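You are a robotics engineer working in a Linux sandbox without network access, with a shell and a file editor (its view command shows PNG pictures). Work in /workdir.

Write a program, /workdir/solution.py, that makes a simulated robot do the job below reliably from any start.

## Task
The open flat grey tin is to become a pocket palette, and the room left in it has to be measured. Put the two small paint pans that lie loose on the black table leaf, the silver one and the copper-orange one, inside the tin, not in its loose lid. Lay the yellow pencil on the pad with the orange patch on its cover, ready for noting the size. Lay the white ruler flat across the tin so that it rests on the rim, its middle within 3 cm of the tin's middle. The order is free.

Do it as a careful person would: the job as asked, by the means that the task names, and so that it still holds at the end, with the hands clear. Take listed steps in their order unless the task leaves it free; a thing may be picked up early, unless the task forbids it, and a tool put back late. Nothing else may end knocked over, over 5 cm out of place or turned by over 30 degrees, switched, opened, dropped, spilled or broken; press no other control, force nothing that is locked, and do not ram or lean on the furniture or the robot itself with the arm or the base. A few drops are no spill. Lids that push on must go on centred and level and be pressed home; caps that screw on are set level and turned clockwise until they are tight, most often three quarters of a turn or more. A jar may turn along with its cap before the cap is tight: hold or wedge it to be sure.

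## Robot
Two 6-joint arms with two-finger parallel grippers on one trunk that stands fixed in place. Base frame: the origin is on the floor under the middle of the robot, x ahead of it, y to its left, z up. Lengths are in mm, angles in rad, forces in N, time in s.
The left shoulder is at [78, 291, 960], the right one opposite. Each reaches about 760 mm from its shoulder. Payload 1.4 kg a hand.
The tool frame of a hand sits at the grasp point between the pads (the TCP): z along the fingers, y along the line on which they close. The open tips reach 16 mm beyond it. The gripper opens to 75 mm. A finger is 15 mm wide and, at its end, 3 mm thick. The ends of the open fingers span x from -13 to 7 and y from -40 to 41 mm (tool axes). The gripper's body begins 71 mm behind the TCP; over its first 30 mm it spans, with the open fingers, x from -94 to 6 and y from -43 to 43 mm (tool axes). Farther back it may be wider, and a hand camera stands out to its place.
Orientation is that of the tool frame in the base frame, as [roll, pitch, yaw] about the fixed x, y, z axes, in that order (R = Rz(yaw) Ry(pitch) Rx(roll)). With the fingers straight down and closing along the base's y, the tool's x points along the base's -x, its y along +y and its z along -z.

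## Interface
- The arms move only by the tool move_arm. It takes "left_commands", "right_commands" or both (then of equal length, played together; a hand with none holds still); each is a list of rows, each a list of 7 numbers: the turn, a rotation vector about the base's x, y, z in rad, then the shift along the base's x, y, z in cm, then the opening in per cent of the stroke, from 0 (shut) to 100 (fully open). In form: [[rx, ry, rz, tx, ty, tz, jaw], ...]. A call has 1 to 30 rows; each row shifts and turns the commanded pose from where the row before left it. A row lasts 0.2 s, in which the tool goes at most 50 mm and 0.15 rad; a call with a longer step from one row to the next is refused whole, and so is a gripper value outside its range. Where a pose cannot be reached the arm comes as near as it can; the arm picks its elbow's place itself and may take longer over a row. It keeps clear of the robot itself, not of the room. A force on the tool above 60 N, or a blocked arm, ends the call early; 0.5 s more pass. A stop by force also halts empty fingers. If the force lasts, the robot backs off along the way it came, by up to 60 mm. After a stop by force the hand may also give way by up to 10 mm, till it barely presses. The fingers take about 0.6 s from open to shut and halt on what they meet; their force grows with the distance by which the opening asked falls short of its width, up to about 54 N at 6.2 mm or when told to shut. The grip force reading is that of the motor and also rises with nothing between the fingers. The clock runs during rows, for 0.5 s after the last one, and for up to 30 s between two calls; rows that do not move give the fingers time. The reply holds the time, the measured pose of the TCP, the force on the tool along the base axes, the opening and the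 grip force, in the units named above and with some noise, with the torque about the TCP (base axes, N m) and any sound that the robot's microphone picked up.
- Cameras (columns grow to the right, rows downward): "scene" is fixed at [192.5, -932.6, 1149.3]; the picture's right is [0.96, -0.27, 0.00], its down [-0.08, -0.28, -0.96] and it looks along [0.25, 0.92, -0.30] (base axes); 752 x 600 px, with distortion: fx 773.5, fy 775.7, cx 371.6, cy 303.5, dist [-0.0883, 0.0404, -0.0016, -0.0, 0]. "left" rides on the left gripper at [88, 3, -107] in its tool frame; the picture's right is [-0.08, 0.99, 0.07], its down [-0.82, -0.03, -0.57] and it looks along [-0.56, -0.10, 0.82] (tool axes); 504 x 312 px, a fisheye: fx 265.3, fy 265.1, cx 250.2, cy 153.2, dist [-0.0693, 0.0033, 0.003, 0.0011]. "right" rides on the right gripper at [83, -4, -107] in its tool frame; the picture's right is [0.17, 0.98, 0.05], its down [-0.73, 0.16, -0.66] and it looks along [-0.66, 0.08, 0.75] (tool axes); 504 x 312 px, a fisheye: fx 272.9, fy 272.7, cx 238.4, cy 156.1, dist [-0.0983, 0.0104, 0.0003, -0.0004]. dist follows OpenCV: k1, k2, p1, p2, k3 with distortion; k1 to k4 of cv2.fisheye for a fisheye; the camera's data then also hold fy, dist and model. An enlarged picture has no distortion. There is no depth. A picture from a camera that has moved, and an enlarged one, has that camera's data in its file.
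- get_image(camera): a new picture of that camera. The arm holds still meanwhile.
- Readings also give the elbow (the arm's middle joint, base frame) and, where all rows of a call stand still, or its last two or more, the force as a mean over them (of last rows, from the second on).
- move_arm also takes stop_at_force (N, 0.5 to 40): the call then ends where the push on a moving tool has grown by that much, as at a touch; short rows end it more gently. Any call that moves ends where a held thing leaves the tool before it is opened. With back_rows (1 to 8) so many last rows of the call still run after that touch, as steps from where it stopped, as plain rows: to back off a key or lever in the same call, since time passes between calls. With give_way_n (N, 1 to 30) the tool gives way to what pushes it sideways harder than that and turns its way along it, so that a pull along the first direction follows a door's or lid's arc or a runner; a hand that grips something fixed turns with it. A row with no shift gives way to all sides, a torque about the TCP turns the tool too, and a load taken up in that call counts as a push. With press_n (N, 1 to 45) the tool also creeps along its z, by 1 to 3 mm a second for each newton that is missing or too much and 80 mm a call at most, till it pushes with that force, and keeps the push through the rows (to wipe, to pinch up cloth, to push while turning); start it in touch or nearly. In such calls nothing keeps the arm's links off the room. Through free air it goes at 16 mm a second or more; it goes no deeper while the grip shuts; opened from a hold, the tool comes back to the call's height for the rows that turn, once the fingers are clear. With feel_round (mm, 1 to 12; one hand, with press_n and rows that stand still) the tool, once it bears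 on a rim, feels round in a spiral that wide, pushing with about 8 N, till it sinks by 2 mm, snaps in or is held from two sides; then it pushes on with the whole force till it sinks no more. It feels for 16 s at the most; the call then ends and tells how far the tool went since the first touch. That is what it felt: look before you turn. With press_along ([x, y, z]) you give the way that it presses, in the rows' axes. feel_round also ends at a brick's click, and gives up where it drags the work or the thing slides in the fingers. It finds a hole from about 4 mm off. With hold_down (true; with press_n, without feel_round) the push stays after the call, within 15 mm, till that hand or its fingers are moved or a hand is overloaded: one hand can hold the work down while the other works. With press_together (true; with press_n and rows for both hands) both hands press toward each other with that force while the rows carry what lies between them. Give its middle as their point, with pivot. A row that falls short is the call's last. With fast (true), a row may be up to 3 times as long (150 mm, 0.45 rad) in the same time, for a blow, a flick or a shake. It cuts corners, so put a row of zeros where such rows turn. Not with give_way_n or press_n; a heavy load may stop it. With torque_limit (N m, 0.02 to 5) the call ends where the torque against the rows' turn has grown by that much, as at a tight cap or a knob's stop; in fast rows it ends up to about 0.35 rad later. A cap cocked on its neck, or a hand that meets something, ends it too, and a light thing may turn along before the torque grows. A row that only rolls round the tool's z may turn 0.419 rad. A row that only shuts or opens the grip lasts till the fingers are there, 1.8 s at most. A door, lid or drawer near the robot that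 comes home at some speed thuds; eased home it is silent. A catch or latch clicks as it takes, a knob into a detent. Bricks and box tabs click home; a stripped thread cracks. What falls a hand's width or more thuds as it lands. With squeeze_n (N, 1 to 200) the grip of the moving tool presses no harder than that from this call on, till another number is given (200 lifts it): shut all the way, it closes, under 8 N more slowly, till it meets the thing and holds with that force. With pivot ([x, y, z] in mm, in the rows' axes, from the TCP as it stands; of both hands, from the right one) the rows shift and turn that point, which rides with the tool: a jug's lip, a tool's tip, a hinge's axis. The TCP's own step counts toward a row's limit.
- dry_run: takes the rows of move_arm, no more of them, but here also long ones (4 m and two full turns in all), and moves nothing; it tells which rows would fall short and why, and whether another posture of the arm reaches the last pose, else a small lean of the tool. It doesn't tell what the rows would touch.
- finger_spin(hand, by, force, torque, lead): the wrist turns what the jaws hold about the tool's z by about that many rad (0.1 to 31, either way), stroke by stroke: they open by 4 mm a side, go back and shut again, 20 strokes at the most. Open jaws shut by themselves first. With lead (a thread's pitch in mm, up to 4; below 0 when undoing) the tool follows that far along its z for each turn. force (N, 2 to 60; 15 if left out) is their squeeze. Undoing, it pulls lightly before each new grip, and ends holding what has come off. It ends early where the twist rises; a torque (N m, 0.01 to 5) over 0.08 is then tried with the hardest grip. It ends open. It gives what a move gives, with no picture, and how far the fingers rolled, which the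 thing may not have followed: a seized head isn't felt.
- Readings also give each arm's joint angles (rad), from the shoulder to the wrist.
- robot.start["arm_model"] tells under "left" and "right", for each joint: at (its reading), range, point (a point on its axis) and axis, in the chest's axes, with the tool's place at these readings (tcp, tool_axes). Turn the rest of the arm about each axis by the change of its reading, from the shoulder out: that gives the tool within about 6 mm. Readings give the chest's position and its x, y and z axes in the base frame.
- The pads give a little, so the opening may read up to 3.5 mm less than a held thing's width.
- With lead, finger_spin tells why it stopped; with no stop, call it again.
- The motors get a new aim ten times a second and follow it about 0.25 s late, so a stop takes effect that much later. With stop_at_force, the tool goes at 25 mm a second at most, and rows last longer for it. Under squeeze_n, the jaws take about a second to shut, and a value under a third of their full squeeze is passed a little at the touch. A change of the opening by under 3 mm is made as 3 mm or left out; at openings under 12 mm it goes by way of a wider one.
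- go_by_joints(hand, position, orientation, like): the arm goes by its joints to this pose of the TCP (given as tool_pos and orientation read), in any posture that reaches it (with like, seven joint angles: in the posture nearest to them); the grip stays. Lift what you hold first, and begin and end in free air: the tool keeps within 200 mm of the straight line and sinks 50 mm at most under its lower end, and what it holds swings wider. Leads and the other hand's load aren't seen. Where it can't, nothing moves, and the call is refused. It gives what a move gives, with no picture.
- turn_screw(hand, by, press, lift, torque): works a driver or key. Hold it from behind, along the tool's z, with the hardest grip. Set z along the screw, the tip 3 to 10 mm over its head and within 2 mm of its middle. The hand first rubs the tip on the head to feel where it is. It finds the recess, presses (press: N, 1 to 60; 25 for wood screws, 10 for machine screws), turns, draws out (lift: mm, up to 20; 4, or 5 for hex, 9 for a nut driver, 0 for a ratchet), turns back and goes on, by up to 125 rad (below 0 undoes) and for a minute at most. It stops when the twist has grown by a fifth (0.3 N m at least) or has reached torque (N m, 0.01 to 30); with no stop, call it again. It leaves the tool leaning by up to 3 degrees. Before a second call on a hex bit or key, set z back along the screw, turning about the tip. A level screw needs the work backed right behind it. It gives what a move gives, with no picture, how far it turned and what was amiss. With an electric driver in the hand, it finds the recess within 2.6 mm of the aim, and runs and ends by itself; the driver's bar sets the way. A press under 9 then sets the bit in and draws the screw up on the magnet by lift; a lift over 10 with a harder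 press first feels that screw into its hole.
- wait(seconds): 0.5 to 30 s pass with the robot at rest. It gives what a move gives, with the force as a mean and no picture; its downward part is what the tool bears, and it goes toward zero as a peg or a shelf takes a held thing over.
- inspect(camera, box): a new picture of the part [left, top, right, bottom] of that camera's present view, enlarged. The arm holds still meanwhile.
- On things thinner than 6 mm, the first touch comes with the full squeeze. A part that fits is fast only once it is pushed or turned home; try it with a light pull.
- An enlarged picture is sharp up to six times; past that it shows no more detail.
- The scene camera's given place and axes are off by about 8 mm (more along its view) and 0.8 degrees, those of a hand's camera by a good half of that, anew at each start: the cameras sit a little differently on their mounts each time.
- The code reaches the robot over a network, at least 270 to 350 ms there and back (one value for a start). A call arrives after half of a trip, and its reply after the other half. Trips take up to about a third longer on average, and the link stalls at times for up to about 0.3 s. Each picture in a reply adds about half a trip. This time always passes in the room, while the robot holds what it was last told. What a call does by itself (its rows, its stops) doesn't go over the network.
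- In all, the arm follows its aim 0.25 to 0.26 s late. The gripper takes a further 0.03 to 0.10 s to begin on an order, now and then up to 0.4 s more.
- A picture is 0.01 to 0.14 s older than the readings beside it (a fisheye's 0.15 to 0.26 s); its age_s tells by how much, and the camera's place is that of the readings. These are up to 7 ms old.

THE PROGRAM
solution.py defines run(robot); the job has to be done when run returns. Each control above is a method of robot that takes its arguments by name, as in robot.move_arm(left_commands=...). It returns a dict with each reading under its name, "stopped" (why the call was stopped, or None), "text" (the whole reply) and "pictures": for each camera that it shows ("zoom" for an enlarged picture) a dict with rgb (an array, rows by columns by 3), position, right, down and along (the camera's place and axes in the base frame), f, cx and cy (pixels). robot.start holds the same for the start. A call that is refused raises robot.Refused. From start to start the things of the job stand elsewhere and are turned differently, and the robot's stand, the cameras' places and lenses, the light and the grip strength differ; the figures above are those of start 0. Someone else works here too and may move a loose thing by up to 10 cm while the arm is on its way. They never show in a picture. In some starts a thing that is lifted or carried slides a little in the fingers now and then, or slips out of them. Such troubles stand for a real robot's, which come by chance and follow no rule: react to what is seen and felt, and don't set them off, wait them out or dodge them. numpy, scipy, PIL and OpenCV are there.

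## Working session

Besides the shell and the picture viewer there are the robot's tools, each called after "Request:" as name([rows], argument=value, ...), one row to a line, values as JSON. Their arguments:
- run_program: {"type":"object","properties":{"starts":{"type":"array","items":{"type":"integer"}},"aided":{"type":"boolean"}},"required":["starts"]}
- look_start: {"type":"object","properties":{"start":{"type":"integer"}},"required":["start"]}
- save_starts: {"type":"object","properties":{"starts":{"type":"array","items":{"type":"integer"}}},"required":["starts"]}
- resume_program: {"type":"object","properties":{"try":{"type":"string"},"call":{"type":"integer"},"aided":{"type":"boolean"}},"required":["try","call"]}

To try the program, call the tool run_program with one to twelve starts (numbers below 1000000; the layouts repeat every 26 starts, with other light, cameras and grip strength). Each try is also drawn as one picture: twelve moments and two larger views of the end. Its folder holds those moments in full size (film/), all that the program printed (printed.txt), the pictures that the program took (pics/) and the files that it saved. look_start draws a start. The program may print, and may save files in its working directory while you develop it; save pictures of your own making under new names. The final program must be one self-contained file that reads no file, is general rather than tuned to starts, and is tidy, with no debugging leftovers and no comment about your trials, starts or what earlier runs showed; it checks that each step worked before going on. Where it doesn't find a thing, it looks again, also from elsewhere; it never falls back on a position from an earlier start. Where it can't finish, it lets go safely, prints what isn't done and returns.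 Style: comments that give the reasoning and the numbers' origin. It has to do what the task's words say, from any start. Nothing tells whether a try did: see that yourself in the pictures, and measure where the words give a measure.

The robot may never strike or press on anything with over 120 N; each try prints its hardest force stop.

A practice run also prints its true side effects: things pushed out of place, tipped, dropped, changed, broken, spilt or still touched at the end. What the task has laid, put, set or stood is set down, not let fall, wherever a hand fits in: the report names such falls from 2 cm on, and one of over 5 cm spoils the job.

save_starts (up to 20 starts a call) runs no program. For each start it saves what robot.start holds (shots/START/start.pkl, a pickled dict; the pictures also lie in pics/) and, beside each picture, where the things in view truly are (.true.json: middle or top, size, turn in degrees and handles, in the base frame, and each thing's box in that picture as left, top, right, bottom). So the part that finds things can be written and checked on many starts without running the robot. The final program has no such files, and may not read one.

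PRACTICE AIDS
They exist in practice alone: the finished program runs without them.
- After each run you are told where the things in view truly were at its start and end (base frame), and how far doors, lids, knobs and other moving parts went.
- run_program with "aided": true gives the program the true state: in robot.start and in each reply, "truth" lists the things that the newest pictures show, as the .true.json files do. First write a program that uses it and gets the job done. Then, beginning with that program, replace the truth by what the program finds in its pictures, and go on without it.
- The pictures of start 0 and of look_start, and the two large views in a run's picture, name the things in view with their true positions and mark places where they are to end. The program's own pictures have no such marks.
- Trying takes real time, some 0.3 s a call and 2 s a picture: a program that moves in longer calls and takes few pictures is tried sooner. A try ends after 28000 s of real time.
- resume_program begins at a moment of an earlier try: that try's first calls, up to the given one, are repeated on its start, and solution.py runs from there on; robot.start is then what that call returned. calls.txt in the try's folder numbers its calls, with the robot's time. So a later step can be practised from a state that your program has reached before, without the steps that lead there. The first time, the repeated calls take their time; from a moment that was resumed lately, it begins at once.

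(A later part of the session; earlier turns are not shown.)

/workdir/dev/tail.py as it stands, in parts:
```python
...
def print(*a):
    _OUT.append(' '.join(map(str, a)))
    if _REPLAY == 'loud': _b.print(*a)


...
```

View /workdir/tmp/seq_b.png

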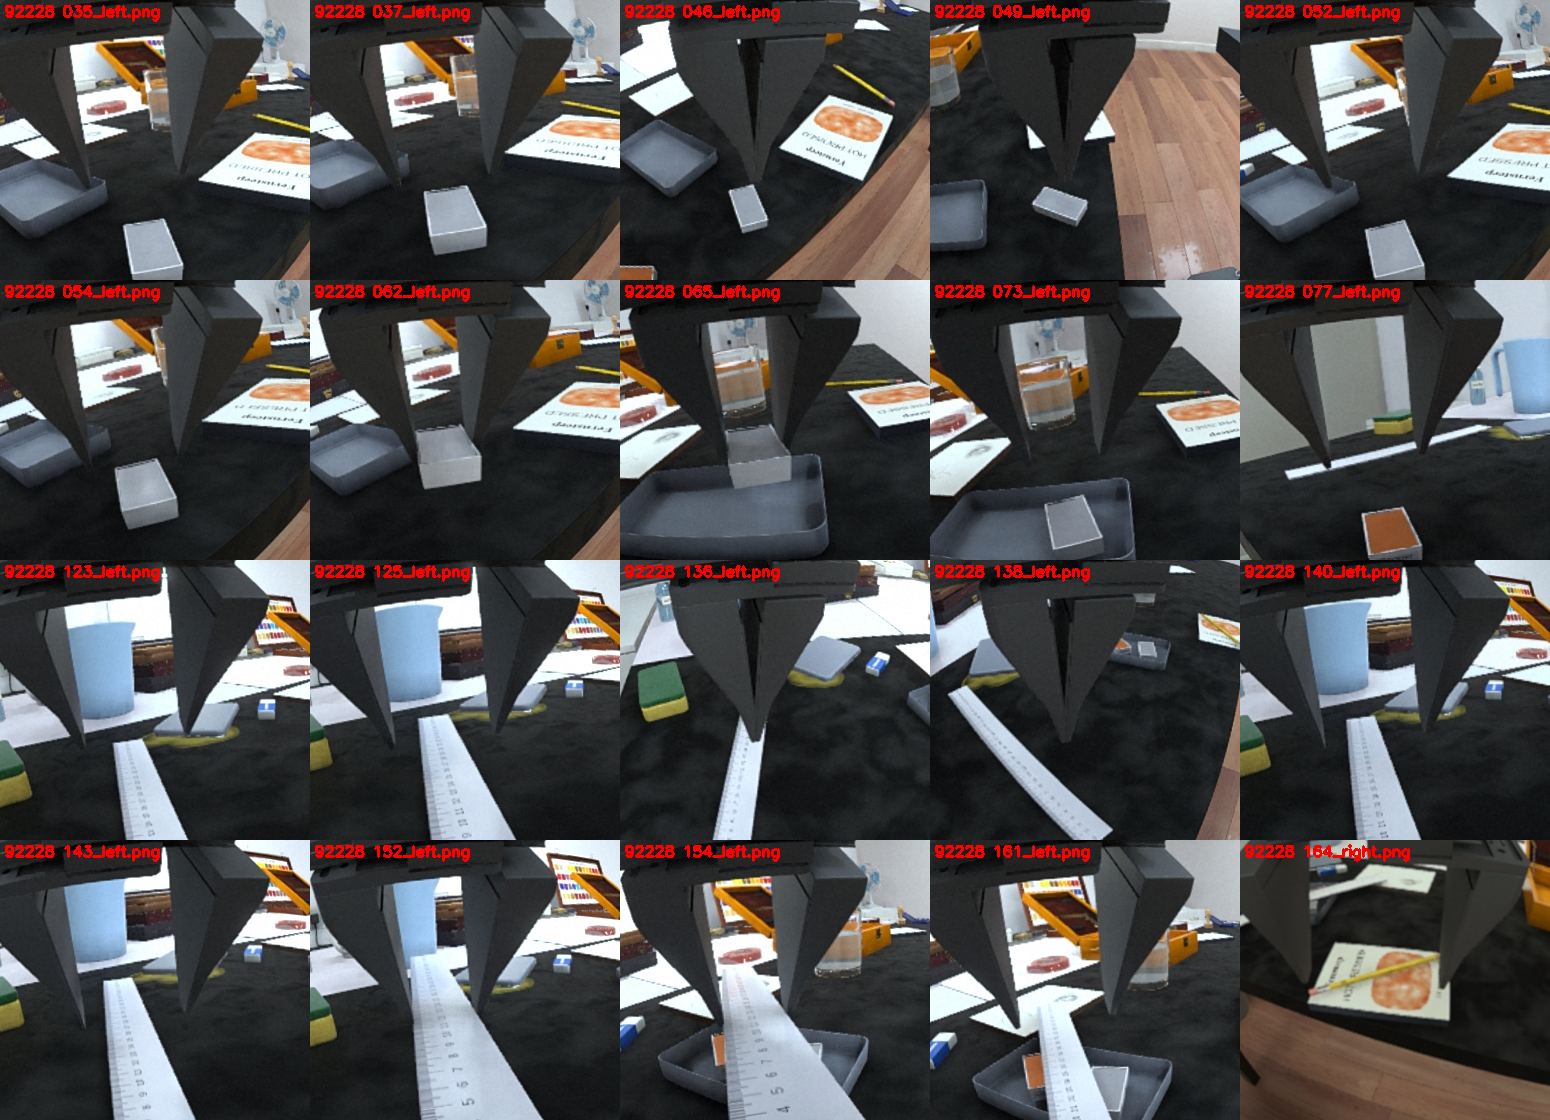

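Request:
run_program(starts=[986269,961646,304978,53846,675663,180565,664183,783758,541899,866362,241741,828557], aided=false)

```text
start 986269: the program ran to its end; ended at 284 s after 116 calls; force stops 0; side effects: none; picture: runs/030_start986269/film.png
truly, at the start (base frame, mm): metallic silver paint pan middle [386.0, -158.0, 784.0], turned 29.0 degrees; grey flat tin top [490.0, 41.0, 781.0], turned -74.0 degrees; metallic copper paint pan middle [376.0, -16.0, 784.0], turned -164.0 degrees; pencil middle [513.0, -304.0, 782.0], turned -56.0 degrees; hot pressed pocket pad middle [543.0, -95.0, 784.0]; white ruler middle [638.0, 227.0, 780.0], turned 9.0 degrees; grey flat tin middle [490.0, 41.0, 787.0], turned -74.0 degrees; pencil drawing block middle [693.0, -80.0, 782.0], turned -85.0 degrees; water glass middle [731.0, -239.0, 824.0], turned -75.0 degrees; eraser middle [702.0, 45.0, 784.0], turned 31.0 degrees
truly, at the end (base frame, mm): metallic silver paint pan middle [511.0, 47.0, 788.0], turned 17.0 degrees; grey flat tin top [490.0, 41.0, 781.0], turned -74.0 degrees; metallic copper paint pan middle [465.0, 33.0, 788.0], turned -164.0 degrees; pencil middle [527.0, -99.0, 793.0], turned 16.0 degrees; hot pressed pocket pad middle [543.0, -96.0, 784.0]; white ruler middle [491.0, 41.0, 797.0], turned -34.0 degrees; grey flat tin middle [490.0, 41.0, 787.0], turned -74.0 degrees
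truly, parts that move: lid stay turns from 0 (shut) to 145 (open) degrees: 145 at the start, 145 to 145 on the way, 145 at the end; lid stay turns from 0 (shut) to 145 (open) degrees: 145 at the start, 145 to 145 on the way, 145 at the end; lid stay turns from 0 (shut) to 145 (open) degrees: 145 at the start, 145 to 145 on the way, 145 at the end; first elastic loop slides from 0 (shut) to 5 (open) mm: -0 at the start, -0 to -0 on the way, -0 at the end; second elastic loop slides from 0 (shut) to 5 (open) mm: -0 at the start, -0 to -0 on the way, -0 at the end; mister pump button slides from 0 (shut) to 6 (open) mm: -0 at the start, -0 to -0 on the way, -0 at the end
Setback: the pencil did not show where expected.

start 961646: the program ran to its end; ended at 253 s after 111 calls; force stops 0; side effects: none; picture: runs/030_start961646/film.png
truly, at the start (base frame, mm): metallic silver paint pan middle [483.0, 119.0, 790.0], turned -168.0 degrees; grey flat tin top [640.0, 160.0, 787.0], turned 124.0 degrees; metallic copper paint pan middle [592.0, 15.0, 790.0], turned 23.0 degrees; pencil middle [670.0, -260.0, 788.0], turned 132.0 degrees; hot pressed pocket pad middle [639.0, -86.0, 790.0]; white ruler middle [661.0, 289.0, 786.0], turned 11.0 degrees; grey flat tin middle [640.0, 160.0, 793.0], turned 124.0 degrees
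truly, at the end (base frame, mm): metallic silver paint pan middle [624.0, 142.0, 794.0], turned -146.0 degrees; grey flat tin top [649.0, 157.0, 787.0], turned 124.0 degrees; metallic copper paint pan middle [665.0, 170.0, 794.0], turned 79.0 degrees; pencil middle [645.0, -86.0, 799.0], turned 179.0 degrees; hot pressed pocket pad middle [639.0, -85.0, 790.0]; white ruler middle [643.0, 167.0, 803.0], turned -36.0 degrees; grey flat tin middle [649.0, 157.0, 793.0], turned 124.0 degrees
truly, parts that move: mister pump button slides from 0 (shut) to 6 (open) mm: -0 at the start, -0 to -0 on the way, -0 at the end; lid stay turns from 0 (shut) to 145 (open) degrees: 145 at the start, 145 to 145 on the way, 145 at the end; lid stay turns from 0 (shut) to 145 (open) degrees: 145 at the start, 145 to 145 on the way, 145 at the end; lid stay turns from 0 (shut) to 145 (open) degrees: 145 at the start, 145 to 145 on the way, 145 at the end

start 304978: the program ran to its end; ended at 271 s after 113 calls; force stops 0; side effects: none; picture: runs/030_start304978/film.png
truly, at the start (base frame, mm): metallic silver paint pan middle [364.0, -82.0, 777.0], turned -133.0 degrees; grey flat tin top [500.0, 47.0, 774.0], turned 145.0 degrees; metallic copper paint pan middle [369.0, 172.0, 777.0], turned -140.0 degrees; pencil middle [449.0, -352.0, 775.0], turned 42.0 degrees; hot pressed pocket pad middle [485.0, -94.0, 777.0]; white ruler middle [635.0, 258.0, 773.0], turned 3.0 degrees; grey flat tin middle [500.0, 47.0, 780.0], turned 145.0 degrees; pencil drawing block middle [662.0, -45.0, 775.0], turned -89.0 degrees; water glass middle [690.0, -214.0, 817.0], turned -76.0 degrees; eraser middle [668.0, 82.0, 777.0], turned -43.0 degrees; grey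 flat tin lid middle [698.0, 173.0, 775.0], turned -120.0 degrees
truly, at the end (base frame, mm): metallic silver paint pan middle [514.0, 67.0, 781.0], turned -125.0 degrees; grey flat tin top [504.0, 51.0, 774.0], turned 145.0 degrees; metallic copper paint pan middle [488.0, 27.0, 781.0], turned -125.0 degrees; pencil middle [479.0, -94.0, 787.0], turned -1.0 degrees; hot pressed pocket pad middle [485.0, -94.0, 777.0]; white ruler middle [502.0, 52.0, 790.0], turned -35.0 degrees; grey flat tin middle [504.0, 51.0, 780.0], turned 145.0 degrees
truly, parts that move: lid stay turns from 0 (shut) to 145 (open) degrees: 145 at the start, 145 to 145 on the way, 145 at the end; lid stay turns from 0 (shut) to 145 (open) degrees: 145 at the start, 145 to 145 on the way, 145 at the end; lid stay turns from 0 (shut) to 145 (open) degrees: 145 at the start, 145 to 145 on the way, 145 at the end; third elastic loop slides from 0 (shut) to 5 (open) mm: -0 at the start, -0 to -0 on the way, -0 at the end; maroon pencil case hasp turns from 0 (shut) to 120 (open) degrees: -0 at the start, -0 to -0 on the way, -0 at the end; black pastel case hasp turns from 0 (shut) to 120 (open) degrees: -0 at the start, -0 to -0 on the way, -0 at the end; pine paint case hasp turns from 0 (shut) to 120 (open) degrees: -0 at the start, -0 to -0 on the way, -0 at the end
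Setback: the copper pan did not show where expected.

start 53846: the program ran to its end; ended at 251 s after 108 calls; force stops 0; side effects: none; picture: runs/030_start53846/film.png
truly, at the start (base frame, mm): metallic silver paint pan middle [357.0, 134.0, 786.0], turned -174.0 degrees; grey flat tin top [479.0, 79.0, 783.0], turned 29.0 degrees; metallic copper paint pan middle [376.0, -38.0, 786.0], turned 85.0 degrees; pencil middle [533.0, -350.0, 784.0], turned 56.0 degrees; hot pressed pocket pad middle [396.0, -134.0, 786.0]; white ruler middle [399.0, 206.0, 782.0], turned 1.0 degrees; grey flat tin middle [479.0, 79.0, 789.0], turned 29.0 degrees; water glass middle [612.0, -217.0, 826.0], turned -101.0 degrees; pencil drawing block middle [632.0, -68.0, 784.0], turned -85.0 degrees; grey flat tin lid middle [654.0, 143.0, 784.0], turned -109.0 degrees; eraser middle [661.0, 47.0, 786.0], turned -14.0 degrees; sponge middle [605.0, 358.0, 795.0]; lid stay middle [743.0, -345.0, 854.0], turned to 145.0 degrees (shut 0.0, open 145.0)
truly, at the end (base frame, mm): metallic silver paint pan middle [469.0, 98.0, 790.0], turned -60.0 degrees; grey flat tin top [479.0, 78.0, 783.0], turned 29.0 degrees; metallic copper paint pan middle [491.0, 54.0, 790.0], turned 119.0 degrees; pencil middle [397.0, -137.0, 795.0], turned 169.0 degrees; hot pressed pocket pad middle [396.0, -134.0, 786.0]; white ruler middle [477.0, 77.0, 799.0], turned -1.0 degrees; grey flat tin middle [479.0, 78.0, 789.0], turned 29.0 degrees; sponge middle [605.0, 358.0, 795.0]; water glass middle [612.0, -217.0, 826.0], turned -101.0 degrees; wooden sketch box middle [685.0, -423.0, 804.0], turned -89.0 degrees
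truly, parts that move: lid stay turns from 0 (shut) to 145 (open) degrees: 145 at the start, 145 to 145 on the way, 145 at the end; lid stay turns from 0 (shut) to 145 (open) degrees: 145 at the start, 145 to 145 on the way, 145 at the end; lid stay turns from 0 (shut) to 145 (open) degrees: 145 at the start, 145 to 145 on the way, 145 at the end; lower elastic cord slides from 0 (shut) to 3 (open) mm: -0 at the start, -0 to -0 on the way, -0 at the end; first elastic loop slides from 0 (shut) to 5 (open) mm: -0 at the start, -0 to -0 on the way, -0 at the end; third elastic loop slides from 0 (shut) to 5 (open) mm: -0 at the start, -0 to -0 on the way, -0 at the end; second elastic loop slides from 0 (shut) to 5 (open) mm: -0 at the start, -0 to -0 on the way, -0 at the end; sketch box lid turns from 0 (shut) to 145 (open) degrees: 145 at the start, 145 to 145 on the way, 145 at the end

start 675663: the program ran to its end; ended at 241 s after 106 calls; force stops 0; side effects: none; picture: runs/030_start675663/film.png
truly, at the start (base frame, mm): metallic silver paint pan middle [498.0, 36.0, 791.0], turned 166.0 degrees; grey flat tin top [559.0, 205.0, 788.0], turned -72.0 degrees; metallic copper paint pan middle [453.0, 173.0, 791.0], turned -142.0 degrees; pencil middle [530.0, -295.0, 789.0], turned -31.0 degrees; hot pressed pocket pad middle [570.0, -127.0, 791.0]; white ruler middle [511.0, 285.0, 787.0], turned 9.0 degrees; grey flat tin middle [559.0, 205.0, 794.0], turned -72.0 degrees
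truly, at the end (base frame, mm): metallic silver paint pan middle [535.0, 200.0, 795.0], turned -163.0 degrees; grey flat tin top [559.0, 205.0, 788.0], turned -72.0 degrees; metallic copper paint pan middle [579.0, 215.0, 795.0], turned -147.0 degrees; pencil middle [560.0, -117.0, 799.0], turned -91.0 degrees; hot pressed pocket pad middle [570.0, -127.0, 791.0]; white ruler middle [556.0, 204.0, 804.0], turned -43.0 degrees; grey flat tin middle [559.0, 205.0, 794.0], turned -72.0 degrees
truly, parts that move: lid stay turns from 0 (shut) to 145 (open) degrees: 145 at the start, 145 to 145 on the way, 145 at the end; lid stay turns from 0 (shut) to 145 (open) degrees: 145 at the start, 145 to 145 on the way, 145 at the end; lid stay turns from 0 (shut) to 145 (open) degrees: 145 at the start, 145 to 145 on the way, 145 at the end

start 180565: the program ran to its end; ended at 252 s after 110 calls; force stops 0; side effects: none; picture: runs/030_start180565/film.png
truly, at the start (base frame, mm): metallic silver paint pan middle [527.0, -71.0, 789.0], turned 54.0 degrees; grey flat tin top [664.0, 210.0, 786.0], turned -61.0 degrees; metallic copper paint pan middle [575.0, 62.0, 789.0], turned -27.0 degrees; pencil middle [644.0, -334.0, 787.0], turned -149.0 degrees; hot pressed pocket pad middle [650.0, -66.0, 789.0]; white ruler middle [595.0, 381.0, 785.0], turned 0.0 degrees; grey flat tin middle [664.0, 210.0, 792.0], turned -61.0 degrees
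truly, at the end (base frame, mm): metallic silver paint pan middle [642.0, 198.0, 793.0], turned 43.0 degrees; grey flat tin top [665.0, 210.0, 786.0], turned -61.0 degrees; metallic copper paint pan middle [686.0, 221.0, 793.0], turned 13.0 degrees; pencil middle [642.0, -66.0, 798.0], turned -153.0 degrees; hot pressed pocket pad middle [650.0, -66.0, 789.0]; white ruler middle [665.0, 212.0, 802.0], turned -32.0 degrees; grey flat tin middle [665.0, 210.0, 792.0], turned -61.0 degrees
truly, parts that move: mister pump button slides from 0 (shut) to 6 (open) mm: -0 at the start, -0 to -0 on the way, -0 at the end; lid stay turns from 0 (shut) to 145 (open) degrees: 145 at the start, 145 to 145 on the way, 145 at the end; lid stay turns from 0 (shut) to 145 (open) degrees: 145 at the start, 145 to 145 on the way, 145 at the end; lower elastic cord slides from 0 (shut) to 3 (open) mm: -0 at the start, -0 to -0 on the way, -0 at the end; fifth elastic loop slides from 0 (shut) to 5 (open) mm: -0 at the start, -0 to -0 on the way, -0 at the end; third elastic loop slides from 0 (shut) to 5 (open) mm: -0 at the start, -0 to -0 on the way, -0 at the end

start 664183: the program ran to its end; ended at 280 s after 117 calls; force stops 0; side effects: none; picture: runs/030_start664183/film.png
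truly, at the start (base frame, mm): metallic silver paint pan middle [391.0, 89.0, 782.0], turned -104.0 degrees; grey flat tin top [548.0, 187.0, 779.0], turned 69.0 degrees; metallic copper paint pan middle [441.0, 225.0, 782.0], turned -56.0 degrees; pencil middle [369.0, -192.0, 779.0], turned 72.0 degrees; hot pressed pocket pad middle [512.0, -40.0, 782.0]; white ruler middle [488.0, 376.0, 777.0], turned 9.0 degrees; grey flat tin middle [548.0, 187.0, 784.0], turned 69.0 degrees; grey flat tin lid middle [708.0, 209.0, 780.0], turned -81.0 degrees; water glass middle [627.0, -197.0, 822.0], turned -117.0 degrees; sponge middle [714.0, 436.0, 791.0]
truly, at the end (base frame, mm): metallic silver paint pan middle [532.0, 189.0, 786.0], turned 159.0 degrees; grey flat tin top [549.0, 187.0, 779.0], turned 70.0 degrees; metallic copper paint pan middle [568.0, 173.0, 786.0], turned 159.0 degrees; pencil middle [499.0, -30.0, 790.0], turned -5.0 degrees; hot pressed pocket pad middle [512.0, -40.0, 782.0]; white ruler middle [549.0, 190.0, 794.0], turned -111.0 degrees; grey flat tin middle [549.0, 187.0, 784.0], turned 70.0 degrees; water glass middle [627.0, -197.0, 822.0], turned -117.0 degrees; sponge middle [714.0, 436.0, 791.0]
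truly, parts that move: lid stay turns from 0 (shut) to 145 (open) degrees: 145 at the start, 145 to 145 on the way, 145 at the end; lid stay turns from 0 (shut) to 145 (open) degrees: 145 at the start, 145 to 145 on the way, 145 at the end; lid stay turns from 0 (shut) to 145 (open) degrees: 145 at the start, 145 to 145 on the way, 145 at the end; fifth elastic loop slides from 0 (shut) to 5 (open) mm: -0 at the start, -0 to -0 on the way, -0 at the end; maroon pencil case hasp turns from 0 (shut) to 120 (open) degrees: -0 at the start, -0 to -0 on the way, -0 at the end
Setback: the pencil did not show where expected.

start 783758: the program ran to its end; ended at 252 s after 107 calls; force stops 0; side effects: none; picture: runs/030_start783758/film.png
truly, at the start (base frame, mm): metallic silver paint pan middle [501.0, 162.0, 793.0], turned -41.0 degrees; grey flat tin top [663.0, 82.0, 790.0], turned 4.0 degrees; metallic copper paint pan middle [514.0, 37.0, 793.0], turned 91.0 degrees; pencil middle [588.0, -311.0, 791.0], turned 120.0 degrees; hot pressed pocket pad middle [580.0, -115.0, 793.0]; white ruler middle [706.0, 244.0, 789.0], turned 6.0 degrees; grey flat tin middle [663.0, 82.0, 796.0], turned 4.0 degrees
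truly, at the end (base frame, mm): metallic silver paint pan middle [666.0, 100.0, 797.0], turned -85.0 degrees; grey flat tin top [663.0, 82.0, 790.0], turned 4.0 degrees; metallic copper paint pan middle [664.0, 55.0, 797.0], turned 79.0 degrees; pencil middle [582.0, -114.0, 802.0], turned -154.0 degrees; hot pressed pocket pad middle [580.0, -114.0, 793.0]; white ruler middle [664.0, 85.0, 806.0], turned -45.0 degrees; grey flat tin middle [663.0, 82.0, 796.0], turned 4.0 degrees
truly, parts that move: lid stay turns from 0 (shut) to 145 (open) degrees: 145 at the start, 145 to 145 on the way, 145 at the end; lid stay turns from 0 (shut) to 145 (open) degrees: 145 at the start, 145 to 145 on the way, 145 at the end; lid stay turns from 0 (shut) to 145 (open) degrees: 145 at the start, 145 to 145 on the way, 145 at the end

start 541899: the program ran to its end; ended at 243 s after 106 calls; force stops 0; side effects: none; picture: runs/030_start541899/film.png
truly, at the start (base frame, mm): metallic silver paint pan middle [313.0, -123.0, 777.0], turned 79.0 degrees; grey flat tin top [473.0, 72.0, 774.0], turned -97.0 degrees; metallic copper paint pan middle [298.0, 41.0, 777.0], turned 175.0 degrees; pencil middle [383.0, -315.0, 775.0], turned 4.0 degrees; hot pressed pocket pad middle [420.0, -212.0, 777.0]; white ruler middle [536.0, 256.0, 772.0], turned 6.0 degrees; grey flat tin middle [473.0, 72.0, 779.0], turned -97.0 degrees; pencil drawing block middle [612.0, -96.0, 775.0], turned -86.0 degrees; water glass middle [630.0, -253.0, 817.0], turned -141.0 degrees; eraser middle [627.0, 33.0, 777.0], turned -37.0 degrees; sponge middle [595.0, 327.0, 786.0]; grey flat tin lid middle [651.0, 127.0, 775.0], turned -92.0 degrees; lid stay middle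 [719.0, -376.0, 845.0], turned to 145.0 degrees (shut 0.0, open 145.0); wooden sketch box middle [660.0, -453.0, 794.0], turned -90.0 degrees
truly, at the end (base frame, mm): metallic silver paint pan middle [499.0, 70.0, 781.0], turned 158.0 degrees; grey flat tin top [473.0, 72.0, 774.0], turned -97.0 degrees; metallic copper paint pan middle [452.0, 74.0, 781.0], turned -22.0 degrees; pencil middle [410.0, -213.0, 786.0], turned 1.0 degrees; hot pressed pocket pad middle [420.0, -212.0, 777.0]; white ruler middle [473.0, 75.0, 789.0], turned -87.0 degrees; grey flat tin middle [473.0, 72.0, 779.0], turned -97.0 degrees; sponge middle [595.0, 327.0, 786.0]; water glass middle [630.0, -253.0, 817.0], turned -141.0 degrees; wooden sketch box middle [660.0, -453.0, 794.0], turned -90.0 degrees; lid stay middle [719.0, -376.0, 845.0], turned to 145.0 degrees (shut 0.0, open 145.0)
truly, parts that move: lid stay turns from 0 (shut) to 145 (open) degrees: 145 at the start, 145 to 145 on the way, 145 at the end; lid stay turns from 0 (shut) to 145 (open) degrees: 145 at the start, 145 to 145 on the way, 145 at the end; lid stay turns from 0 (shut) to 145 (open) degrees: 145 at the start, 145 to 145 on the way, 145 at the end; first elastic loop slides from 0 (shut) to 5 (open) mm: -0 at the start, -0 to -0 on the way, -0 at the end; mister pump button slides from 0 (shut) to 6 (open) mm: -0 at the start, -0 to -0 on the way, -0 at the end; fourth elastic loop slides from 0 (shut) to 5 (open) mm: -0 at the start, -0 to -0 on the way, -0 at the end

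start 866362: the program ran to its end; ended at 245 s after 106 calls; force stops 0; side effects: none; picture: runs/030_start866362/film.png
truly, at the start (base frame, mm): metallic silver paint pan middle [353.0, 88.0, 779.0], turned 119.0 degrees; grey flat tin top [449.0, 10.0, 776.0], turned -45.0 degrees; metallic copper paint pan middle [322.0, -34.0, 779.0], turned 149.0 degrees; pencil middle [332.0, -389.0, 777.0], turned -111.0 degrees; hot pressed pocket pad middle [344.0, -184.0, 779.0]; white ruler middle [404.0, 216.0, 775.0], turned 15.0 degrees; grey flat tin middle [449.0, 10.0, 782.0], turned -45.0 degrees; eraser middle [606.0, 23.0, 779.0], turned 12.0 degrees; grey flat tin lid middle [649.0, 129.0, 777.0], turned -128.0 degrees; sponge middle [606.0, 305.0, 789.0]; pencil drawing block middle [616.0, -100.0, 777.0], turned -87.0 degrees; water glass middle [640.0, -269.0, 819.0], turned -74.0 degrees
truly, at the end (base frame, mm): metallic silver paint pan middle [435.0, -6.0, 783.0], turned 45.0 degrees; grey flat tin top [449.0, 10.0, 776.0], turned -45.0 degrees; metallic copper paint pan middle [467.0, 28.0, 783.0], turned -135.0 degrees; pencil middle [348.0, -188.0, 788.0], turned 150.0 degrees; hot pressed pocket pad middle [344.0, -184.0, 779.0]; white ruler middle [449.0, 11.0, 792.0], turned -35.0 degrees; grey flat tin middle [449.0, 10.0, 782.0], turned -45.0 degrees; sponge middle [606.0, 305.0, 789.0]; water glass middle [640.0, -269.0, 819.0], turned -74.0 degrees; wooden sketch box middle [659.0, -457.0, 797.0], turned -91.0 degrees; lid stay middle [719.0, -380.0, 847.0], turned to 145.0 degrees (shut 0.0, open 145.0)
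truly, parts that move: lid stay turns from 0 (shut) to 145 (open) degrees: 145 at the start, 145 to 145 on the way, 145 at the end; lid stay turns from 0 (shut) to 145 (open) degrees: 145 at the start, 145 to 145 on the way, 145 at the end; lid stay turns from 0 (shut) to 145 (open) degrees: 145 at the start, 145 to 145 on the way, 145 at the end; mister pump button slides from 0 (shut) to 6 (open) mm: -0 at the start, -0 to -0 on the way, -0 at the end

start 241741: the program ran to its end; ended at 242 s after 105 calls; force stops 0; side effects: none; picture: runs/030_start241741/film.png
truly, at the start (base frame, mm): metallic silver paint pan middle [324.0, 67.0, 779.0], turned -170.0 degrees; grey flat tin top [459.0, 99.0, 776.0], turned -117.0 degrees; metallic copper paint pan middle [326.0, 221.0, 779.0], turned 133.0 degrees; pencil middle [495.0, -322.0, 777.0], turned 1.0 degrees; hot pressed pocket pad middle [494.0, -156.0, 779.0]; white ruler middle [437.0, 375.0, 774.0], turned 20.0 degrees; grey flat tin middle [459.0, 99.0, 781.0], turned -117.0 degrees; grey flat tin lid middle [640.0, 269.0, 777.0], turned -65.0 degrees; pencil drawing block middle [635.0, 36.0, 777.0], turned -81.0 degrees; eraser middle [709.0, 176.0, 779.0], turned 32.0 degrees
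truly, at the end (base frame, mm): metallic silver paint pan middle [478.0, 91.0, 783.0], turned -27.0 degrees; grey flat tin top [459.0, 99.0, 776.0], turned -117.0 degrees; metallic copper paint pan middle [434.0, 112.0, 783.0], turned 154.0 degrees; pencil middle [488.0, -153.0, 788.0], turned -30.0 degrees; hot pressed pocket pad middle [494.0, -156.0, 779.0]; white ruler middle [459.0, 101.0, 791.0], turned 53.0 degrees; grey flat tin middle [459.0, 99.0, 781.0], turned -117.0 degrees; sponge middle [647.0, 497.0, 788.0]; grey flat tin lid middle [640.0, 269.0, 777.0], turned -65.0 degrees
truly, parts that move: lid stay turns from 0 (shut) to 145 (open) degrees: 145 at the start, 145 to 145 on the way, 145 at the end; lid stay turns from 0 (shut) to 145 (open) degrees: 145 at the start, 145 to 145 on the way, 145 at the end; lid stay turns from 0 (shut) to 145 (open) degrees: 145 at the start, 145 to 145 on the way, 145 at the end; lower elastic cord slides from 0 (shut) to 3 (open) mm: -0 at the start, -0 to -0 on the way, -0 at the end; third elastic loop slides from 0 (shut) to 5 (open) mm: -0 at the start, -0 to -0 on the way, -0 at the end; fifth elastic loop slides from 0 (shut) to 5 (open) mm: -0 at the start, -0 to -0 on the way, -0 at the end; fourth elastic loop slides from 0 (shut) to 5 (open) mm: -0 at the start, -0 to -0 on the way, -0 at the end

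start 828557: the program ran to its end; ended at 250 s after 107 calls; force stops 0; side effects: none; picture: runs/030_start828557/film.png
truly, at the start (base frame, mm): metallic silver paint pan middle [368.0, 58.0, 777.0], turned 37.0 degrees; grey flat tin top [503.0, 3.0, 774.0], turned 154.0 degrees; metallic copper paint pan middle [411.0, 178.0, 777.0], turned 23.0 degrees; pencil middle [540.0, -388.0, 775.0], turned 66.0 degrees; hot pressed pocket pad middle [475.0, -145.0, 777.0]; white ruler middle [586.0, 253.0, 773.0], turned 7.0 degrees; grey flat tin middle [503.0, 3.0, 780.0], turned 154.0 degrees; pencil drawing block middle [663.0, -63.0, 775.0], turned -84.0 degrees; grey flat tin lid middle [691.0, 165.0, 775.0], turned -96.0 degrees; water glass middle [687.0, -228.0, 817.0], turned -120.0 degrees; eraser middle [711.0, 63.0, 777.0], turned 14.0 degrees
truly, at the end (base frame, mm): metallic silver paint pan middle [492.0, -26.0, 781.0], turned 64.0 degrees; grey flat tin top [502.0, -2.0, 774.0], turned 154.0 degrees; metallic copper paint pan middle [512.0, 19.0, 781.0], turned 64.0 degrees; pencil middle [479.0, -146.0, 786.0], turned -180.0 degrees; hot pressed pocket pad middle [475.0, -145.0, 777.0]; white ruler middle [504.0, -3.0, 790.0], turned -26.0 degrees; grey flat tin middle [502.0, -2.0, 780.0], turned 154.0 degrees; sponge middle [700.0, 349.0, 787.0]
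truly, parts that move: lid stay turns from 0 (shut) to 145 (open) degrees: 145 at the start, 145 to 145 on the way, 145 at the end; lid stay turns from 0 (shut) to 145 (open) degrees: 145 at the start, 145 to 145 on the way, 145 at the end; lid stay turns from 0 (shut) to 145 (open) degrees: 145 at the start, 145 to 145 on the way, 145 at the end; mister pump button slides from 0 (shut) to 6 (open) mm: -0 at the start, -0 to -0 on the way, -0 at the end; first elastic loop slides from 0 (shut) to 5 (open) mm: -0 at the start, -0 to -0 on the way, -0 at the end; lower elastic cord slides from 0 (shut) to 3 (open) mm: -0 at the start, -0 to -0 on the way, -0 at the end; third elastic loop slides from 0 (shut) to 5 (open) mm: -0 at the start, -0 to -0 on the way, -0 at the end; fourth elastic loop slides from 0 (shut) to 5 (open) mm: -0 at the start, -0 to -0 on the way, -0 at the end
```

Request:
run_program(starts=[677554,684550], aided=false)

```text
start 677554: the program ran to its end; ended at 252 s after 106 calls; force stops 0; side effects: none; picture: runs/031_start677554/film.png
truly, at the start (base frame, mm): metallic silver paint pan middle [328.0, -135.0, 779.0], turned -140.0 degrees; grey flat tin top [461.0, 36.0, 776.0], turned 73.0 degrees; metallic copper paint pan middle [332.0, -37.0, 779.0], turned -74.0 degrees; pencil middle [431.0, -354.0, 777.0], turned -36.0 degrees; hot pressed pocket pad middle [441.0, -187.0, 779.0]; white ruler middle [521.0, 255.0, 774.0], turned -5.0 degrees; grey flat tin middle [461.0, 36.0, 781.0], turned 73.0 degrees; water glass middle [631.0, -304.0, 819.0], turned -39.0 degrees; pencil drawing block middle [627.0, -150.0, 777.0], turned -92.0 degrees; eraser middle [647.0, -9.0, 779.0], turned -38.0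 degrees; lid stay middle [703.0, -439.0, 847.0], turned to 145.0 degrees (shut 0.0, open 145.0)
truly, at the end (base frame, mm): metallic silver paint pan middle [443.0, 41.0, 783.0], turned 163.0 degrees; grey flat tin top [463.0, 35.0, 776.0], turned 72.0 degrees; metallic copper paint pan middle [482.0, 29.0, 783.0], turned -17.0 degrees; pencil middle [426.0, -188.0, 787.0], turned 1.0 degrees; hot pressed pocket pad middle [440.0, -187.0, 779.0]; white ruler middle [461.0, 35.0, 791.0], turned 63.0 degrees; grey flat tin middle [463.0, 35.0, 781.0], turned 72.0 degrees; water glass middle [631.0, -304.0, 819.0], turned -39.0 degrees; wooden sketch box middle [637.0, -510.0, 796.0], turned -96.0 degrees
truly, parts that move: lid stay turns from 0 (shut) to 145 (open) degrees: 145 at the start, 145 to 145 on the way, 145 at the end; lid stay turns from 0 (shut) to 145 (open) degrees: 145 at the start, 145 to 145 on the way, 145 at the end; lid stay turns from 0 (shut) to 145 (open) degrees: 145 at the start, 145 to 145 on the way, 145 at the end; second elastic loop slides from 0 (shut) to 5 (open) mm: -0 at the start, -0 to -0 on the way, -0 at the end; first elastic loop slides from 0 (shut) to 5 (open) mm: -0 at the start, -0 to -0 on the way, -0 at the end; sketch box lid turns from 0 (shut) to 145 (open) degrees: 145 at the start, 145 to 145 on the way, 145 at the end; mister pump button slides from 0 (shut) to 6 (open) mm: -0 at the start, -0 to -0 on the way, -0 at the end

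start 684550: the program ran to its end; ended at 230 s after 106 calls; force stops 0; side effects: none; picture: runs/031_start684550/film.png
truly, at the start (base frame, mm): metallic silver paint pan middle [396.0, 3.0, 795.0], turned -60.0 degrees; grey flat tin top [522.0, 144.0, 792.0], turned 7.0 degrees; metallic copper paint pan middle [403.0, 220.0, 795.0], turned -91.0 degrees; pencil middle [517.0, -395.0, 793.0], turned 0.0 degrees; hot pressed pocket pad middle [493.0, -187.0, 795.0]; white ruler middle [564.0, 339.0, 790.0], turned -11.0 degrees; grey flat tin middle [522.0, 144.0, 797.0], turned 7.0 degrees; grey flat tin lid middle [668.0, 202.0, 793.0], turned -64.0 degrees; pencil drawing block middle [670.0, -17.0, 793.0], turned -81.0 degrees; sponge middle [652.0, 405.0, 804.0]; water glass middle [696.0, -195.0, 835.0], turned -132.0 degrees; eraser middle [729.0, 127.0, 795.0], turned 3.0 degrees
truly, at the end (base frame, mm): metallic silver paint pan middle [520.0, 164.0, 799.0], turned -83.0 degrees; grey flat tin top [522.0, 144.0, 792.0], turned 7.0 degrees; metallic copper paint pan middle [527.0, 117.0, 799.0], turned -83.0 degrees; pencil middle [488.0, -183.0, 804.0], turned -39.0 degrees; hot pressed pocket pad middle [493.0, -187.0, 795.0]; white ruler middle [521.0, 145.0, 807.0], turned 7.0 degrees; grey flat tin middle [522.0, 144.0, 797.0], turned 7.0 degrees; sponge middle [652.0, 405.0, 804.0]
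truly, parts that move: lid stay turns from 0 (shut) to 145 (open) degrees: 145 at the start, 145 to 145 on the way, 145 at the end; lid stay turns from 0 (shut) to 145 (open) degrees: 145 at the start, 145 to 145 on the way, 145 at the end; lid stay turns from 0 (shut) to 145 (open) degrees: 145 at the start, 145 to 145 on the way, 145 at the end; lower elastic cord slides from 0 (shut) to 3 (open) mm: -0 at the start, -0 to -0 on the way, -0 at the end; fifth elastic loop slides from 0 (shut) to 5 (open) mm: -0 at the start, -0 to -0 on the way, -0 at the end; fourth elastic loop slides from 0 (shut) to 5 (open) mm: -0 at the start, -0 to -0 on the way, -0 at the end; third elastic loop slides from 0 (shut) to 5 (open) mm: -0 at the start, -0 to -0 on the way, -0 at the end
```

```bash
cd /workdir && python - <<'E'
import numpy as np
# start: tin start xy | tin end x y z turn | silver x y z turn | copper x y z turn | pencil xyz | pad xyz | ruler x y z turn
R={
874353:(452,17, 455,15,788,73, 475,9,790,162, 426,24,790,-33, 505,-166,795, 509,-159,786, 452,14,798,53),
991954:(638,136, 638,136,790,-89, 611,134,791,-89, 668,138,791,-89, 637,-51,795, 650,-47,787, 640,135,800,-39),
296071:(579,177, 581,175,787,12, 577,194,789,102, 589,149,789,-78, 526,-61,794, 523,-62,785, 582,175,797,12),
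952099:(513,168, 513,167,785,-146, 501,184,787,124, 529,145,787,123, 406,-80,792, 408,-84,783, 514,168,795,33),
92228:(648,38, 648,38,791,-78, 622,33,792,29, 673,41,792,-123, 520,-152,797, 519,-156,788, 648,39,801,-38),
574396:(488,13, 489,12,780,-98, 467,14,781,173, 515,10,781,-172, 504,-234,786, 507,-228,777, 487,13,790,72),
665993:(649,19, 652,17,793,-3, 654,40,795,88, 650,-8,795,72, 674,-130,799, 677,-129,791, 649,17,803,-23),
150719:(493,119, 493,119,781,-72, 472,113,783,-162, 517,126,783,-161, 401,-171,788, 400,-170,779, 491,120,791,-62),
191507:(502,60, 506,59,797,85, 483,60,798,175, 525,55,798,175, 487,-97,803, 483,-97,794, 506,61,807,35),
975970:(505,-5, 510,-7,782,-97, 483,-5,783,-23, 532,-10,783,-22, 461,-178,788, 457,-177,779, 509,-8,792,-67),
934088:(487,107, 487,107,786,106, 467,100,788,-165, 512,117,788,106, 386,-95,793, 389,-98,784, 487,107,796,-64),
37848:(484,58, 484,59,779,-168, 479,78,781,102, 488,35,781,102, 474,-154,785, 473,-151,777, 485,61,789,12),
986269:(490,41, 490,41,787,-74, 511,47,788,17, 465,33,788,-164, 527,-99,793, 543,-96,784, 491,41,797,-34),
961646:(640,160, 649,157,793,124, 624,142,794,-146, 665,170,794,79, 645,-86,799, 639,-85,790, 643,167,803,-36),
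304978:(500,47, 504,51,780,145, 514,67,781,-125, 488,27,781,-125, 479,-94,787, 485,-94,777, 502,52,790,-35),
53846:(479,79, 479,78,789,29, 469,98,790,-60, 491,54,790,119, 397,-137,795, 396,-134,786, 477,77,799,-1),
675663:(559,205, 559,205,794,-72, 535,200,795,-163, 579,215,795,-147, 560,-117,799, 570,-127,791, 556,204,804,-43),
180565:(664,210, 665,210,792,-61, 642,198,793,43, 686,221,793,13, 642,-66,798, 650,-66,789, 665,212,802,-32),
664183:(548,187, 549,187,784,70, 532,189,786,159, 568,173,786,159, 499,-30,790, 512,-40,782, 549,190,794,-111),
783758:(663,82, 663,82,796,4, 666,100,797,-85, 664,55,797,79, 582,-114,802, 580,-114,793, 664,85,806,-45),
541899:(473,72, 473,72,779,-97, 499,70,781,158, 452,74,781,-22, 410,-213,786, 420,-212,777, 473,75,789,-87),
866362:(449,10, 449,10,782,-45, 435,-6,783,45, 467,28,783,-135, 348,-188,788, 344,-184,779, 449,11,792,-35),
241741:(459,99, 459,99,781,-117, 478,91,783,-27, 434,112,783,154, 488,-153,788, 494,-156,779, 459,101,791,53),
828557:(503,3, 502,-2,780,154, 492,-26,781,64, 512,19,781,64, 479,-146,786, 475,-145,777, 504,-3,790,-26),
677554:(461,36, 463,35,781,72, 443,41,783,163, 482,29,783,-17, 426,-188,787, 440,-187,779, 461,35,791,63),
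684550:(522,144, 522,144,797,7, 520,164,799,-83, 527,117,799,-83, 488,-183,804, 493,-187,795, 521,145,807,7)}
rows=[]
for s,v in R.items():
    v=np.array(v,float); t0,t,si,co,pe,pa,ru=v[:2],v[2:6],v[6:10],v[10:14],v[14:17],v[17:20],v[20:]
    rows.append([np.hypot(*(ru-t)[:2]),ru[2]-t[2],np.hypot(*(si-t)[:2]),si[2]-t[2],np.hypot(*(co-t)[:2]),co[2]-t[2],np.hypot(*(pe-pa)[:2]),pe[2]-pa[2],np.hypot(*(t[:2]-t0))])
rows=np.array(rows)
for n,c in zip('ruler_off ruler_dz silver_off silver_dz copper_off copper_dz pencil_off pencil_dz tin_moved'.split(),rows.T): print(n,c.min().round(1),np.median(c).round(1),c.max().round(1))
print(len(R),len({s%26 for s in R}))
E
cat runs/029_*/printed.txt runs/030_*/printed.txt runs/031_*/printed.txt | cut -c1-60 | sort | uniq -c
cat dev/ends.py; python dev/ends.py '03[01]'; md5sum solution.py runs/031_start684550/solution.py
grep -nE "open\(|pickle|truth|imwrite|np\.save|import os|import sys|start [0-9]" solution.py
```

```text
ruler_off 0.0 2.2 11.7
ruler_dz 10.0 10.0 10.0
silver_off 17.1 21.8 29.2
silver_dz 1.0 1.0 2.0
copper_off 19.4 25.3 30.4
copper_dz 1.0 1.0 2.0
pencil_off 1.4 5.8 16.4
pencil_dz 8.0 9.0 10.0
tin_moved 0.0 1.0 9.5
26 26
      1 Setback: a move ended early (stopped in row 1 (left hand): t
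      1 Setback: a move ended early (stopped in row 10 (left hand): 
      1 Setback: a move ended early (stopped in row 9 (left hand): t
      1 Setback: the copper pan did not show where expected.
      4 Setback: the pencil did not show where expected.
      1 Setback: the ruler did not show where expected.
      3 Setback: the ruler seems to have shifted.
      1 Setback: the silver pan did not show where expected.
import sys,glob,cv2,numpy as np
ims=[]
for r in sorted(glob.glob(f'/workdir/runs/{sys.argv[1]}_*')):
    f=sorted(p for p in glob.glob(r+'/pics/*.png'))[-1]
    im=cv2.imread(f)[::-1,::-1].copy(); cv2.putText(im,r.split('start')[-1],(4,16),0,.55,(0,0,255),2); ims.append(im)
while len(ims)%3: ims.append(0*ims[0])
cv2.imwrite('/workdir/tmp/ends.png',np.vstack([np.hstack(ims[i:i+3]) for i in range(0,len(ims),3)]))
8f991b2b25388477e79040746fa160ab  solution.py
8f991b2b25388477e79040746fa160ab  runs/031_start684550/solution.py
```

View /workdir/tmp/ends.png

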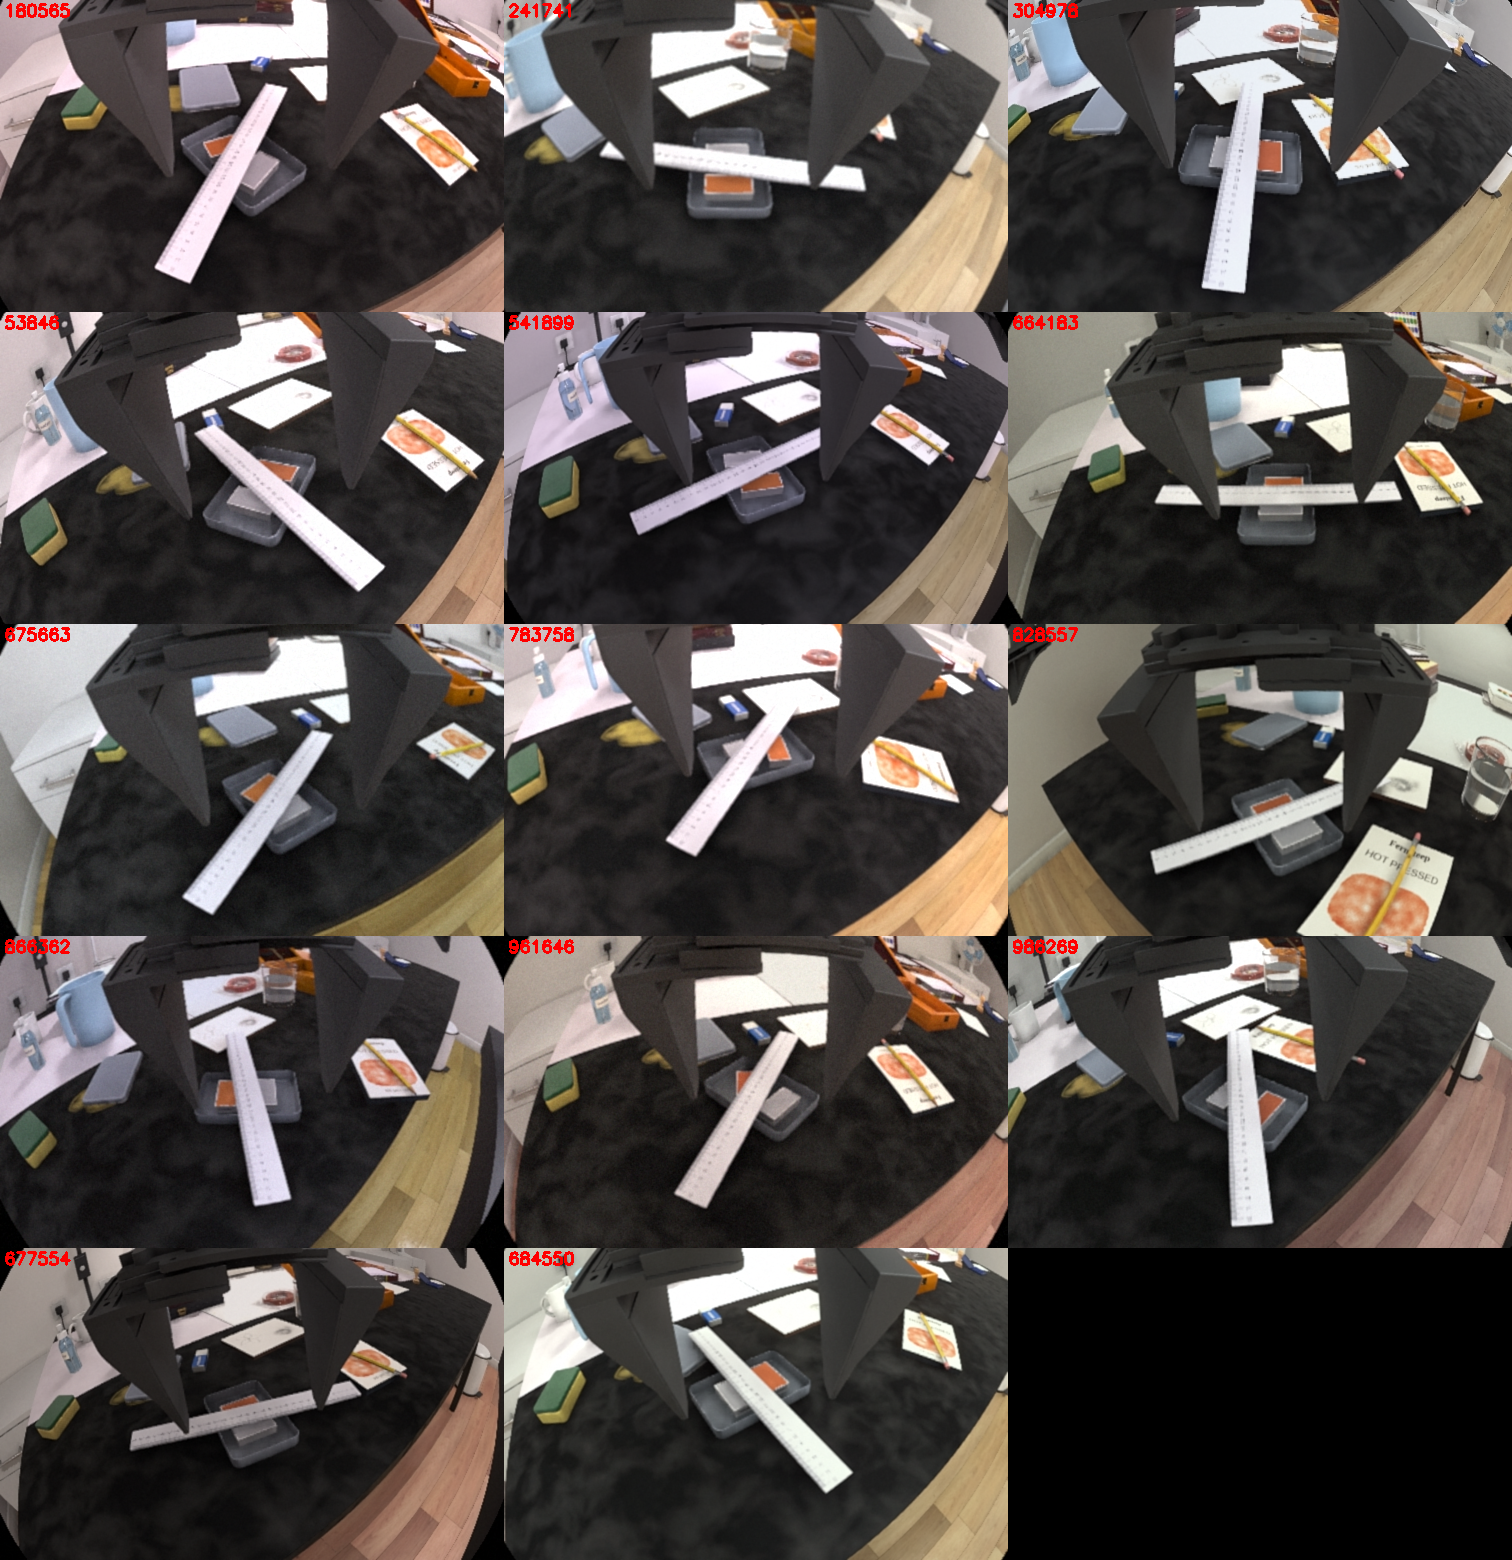

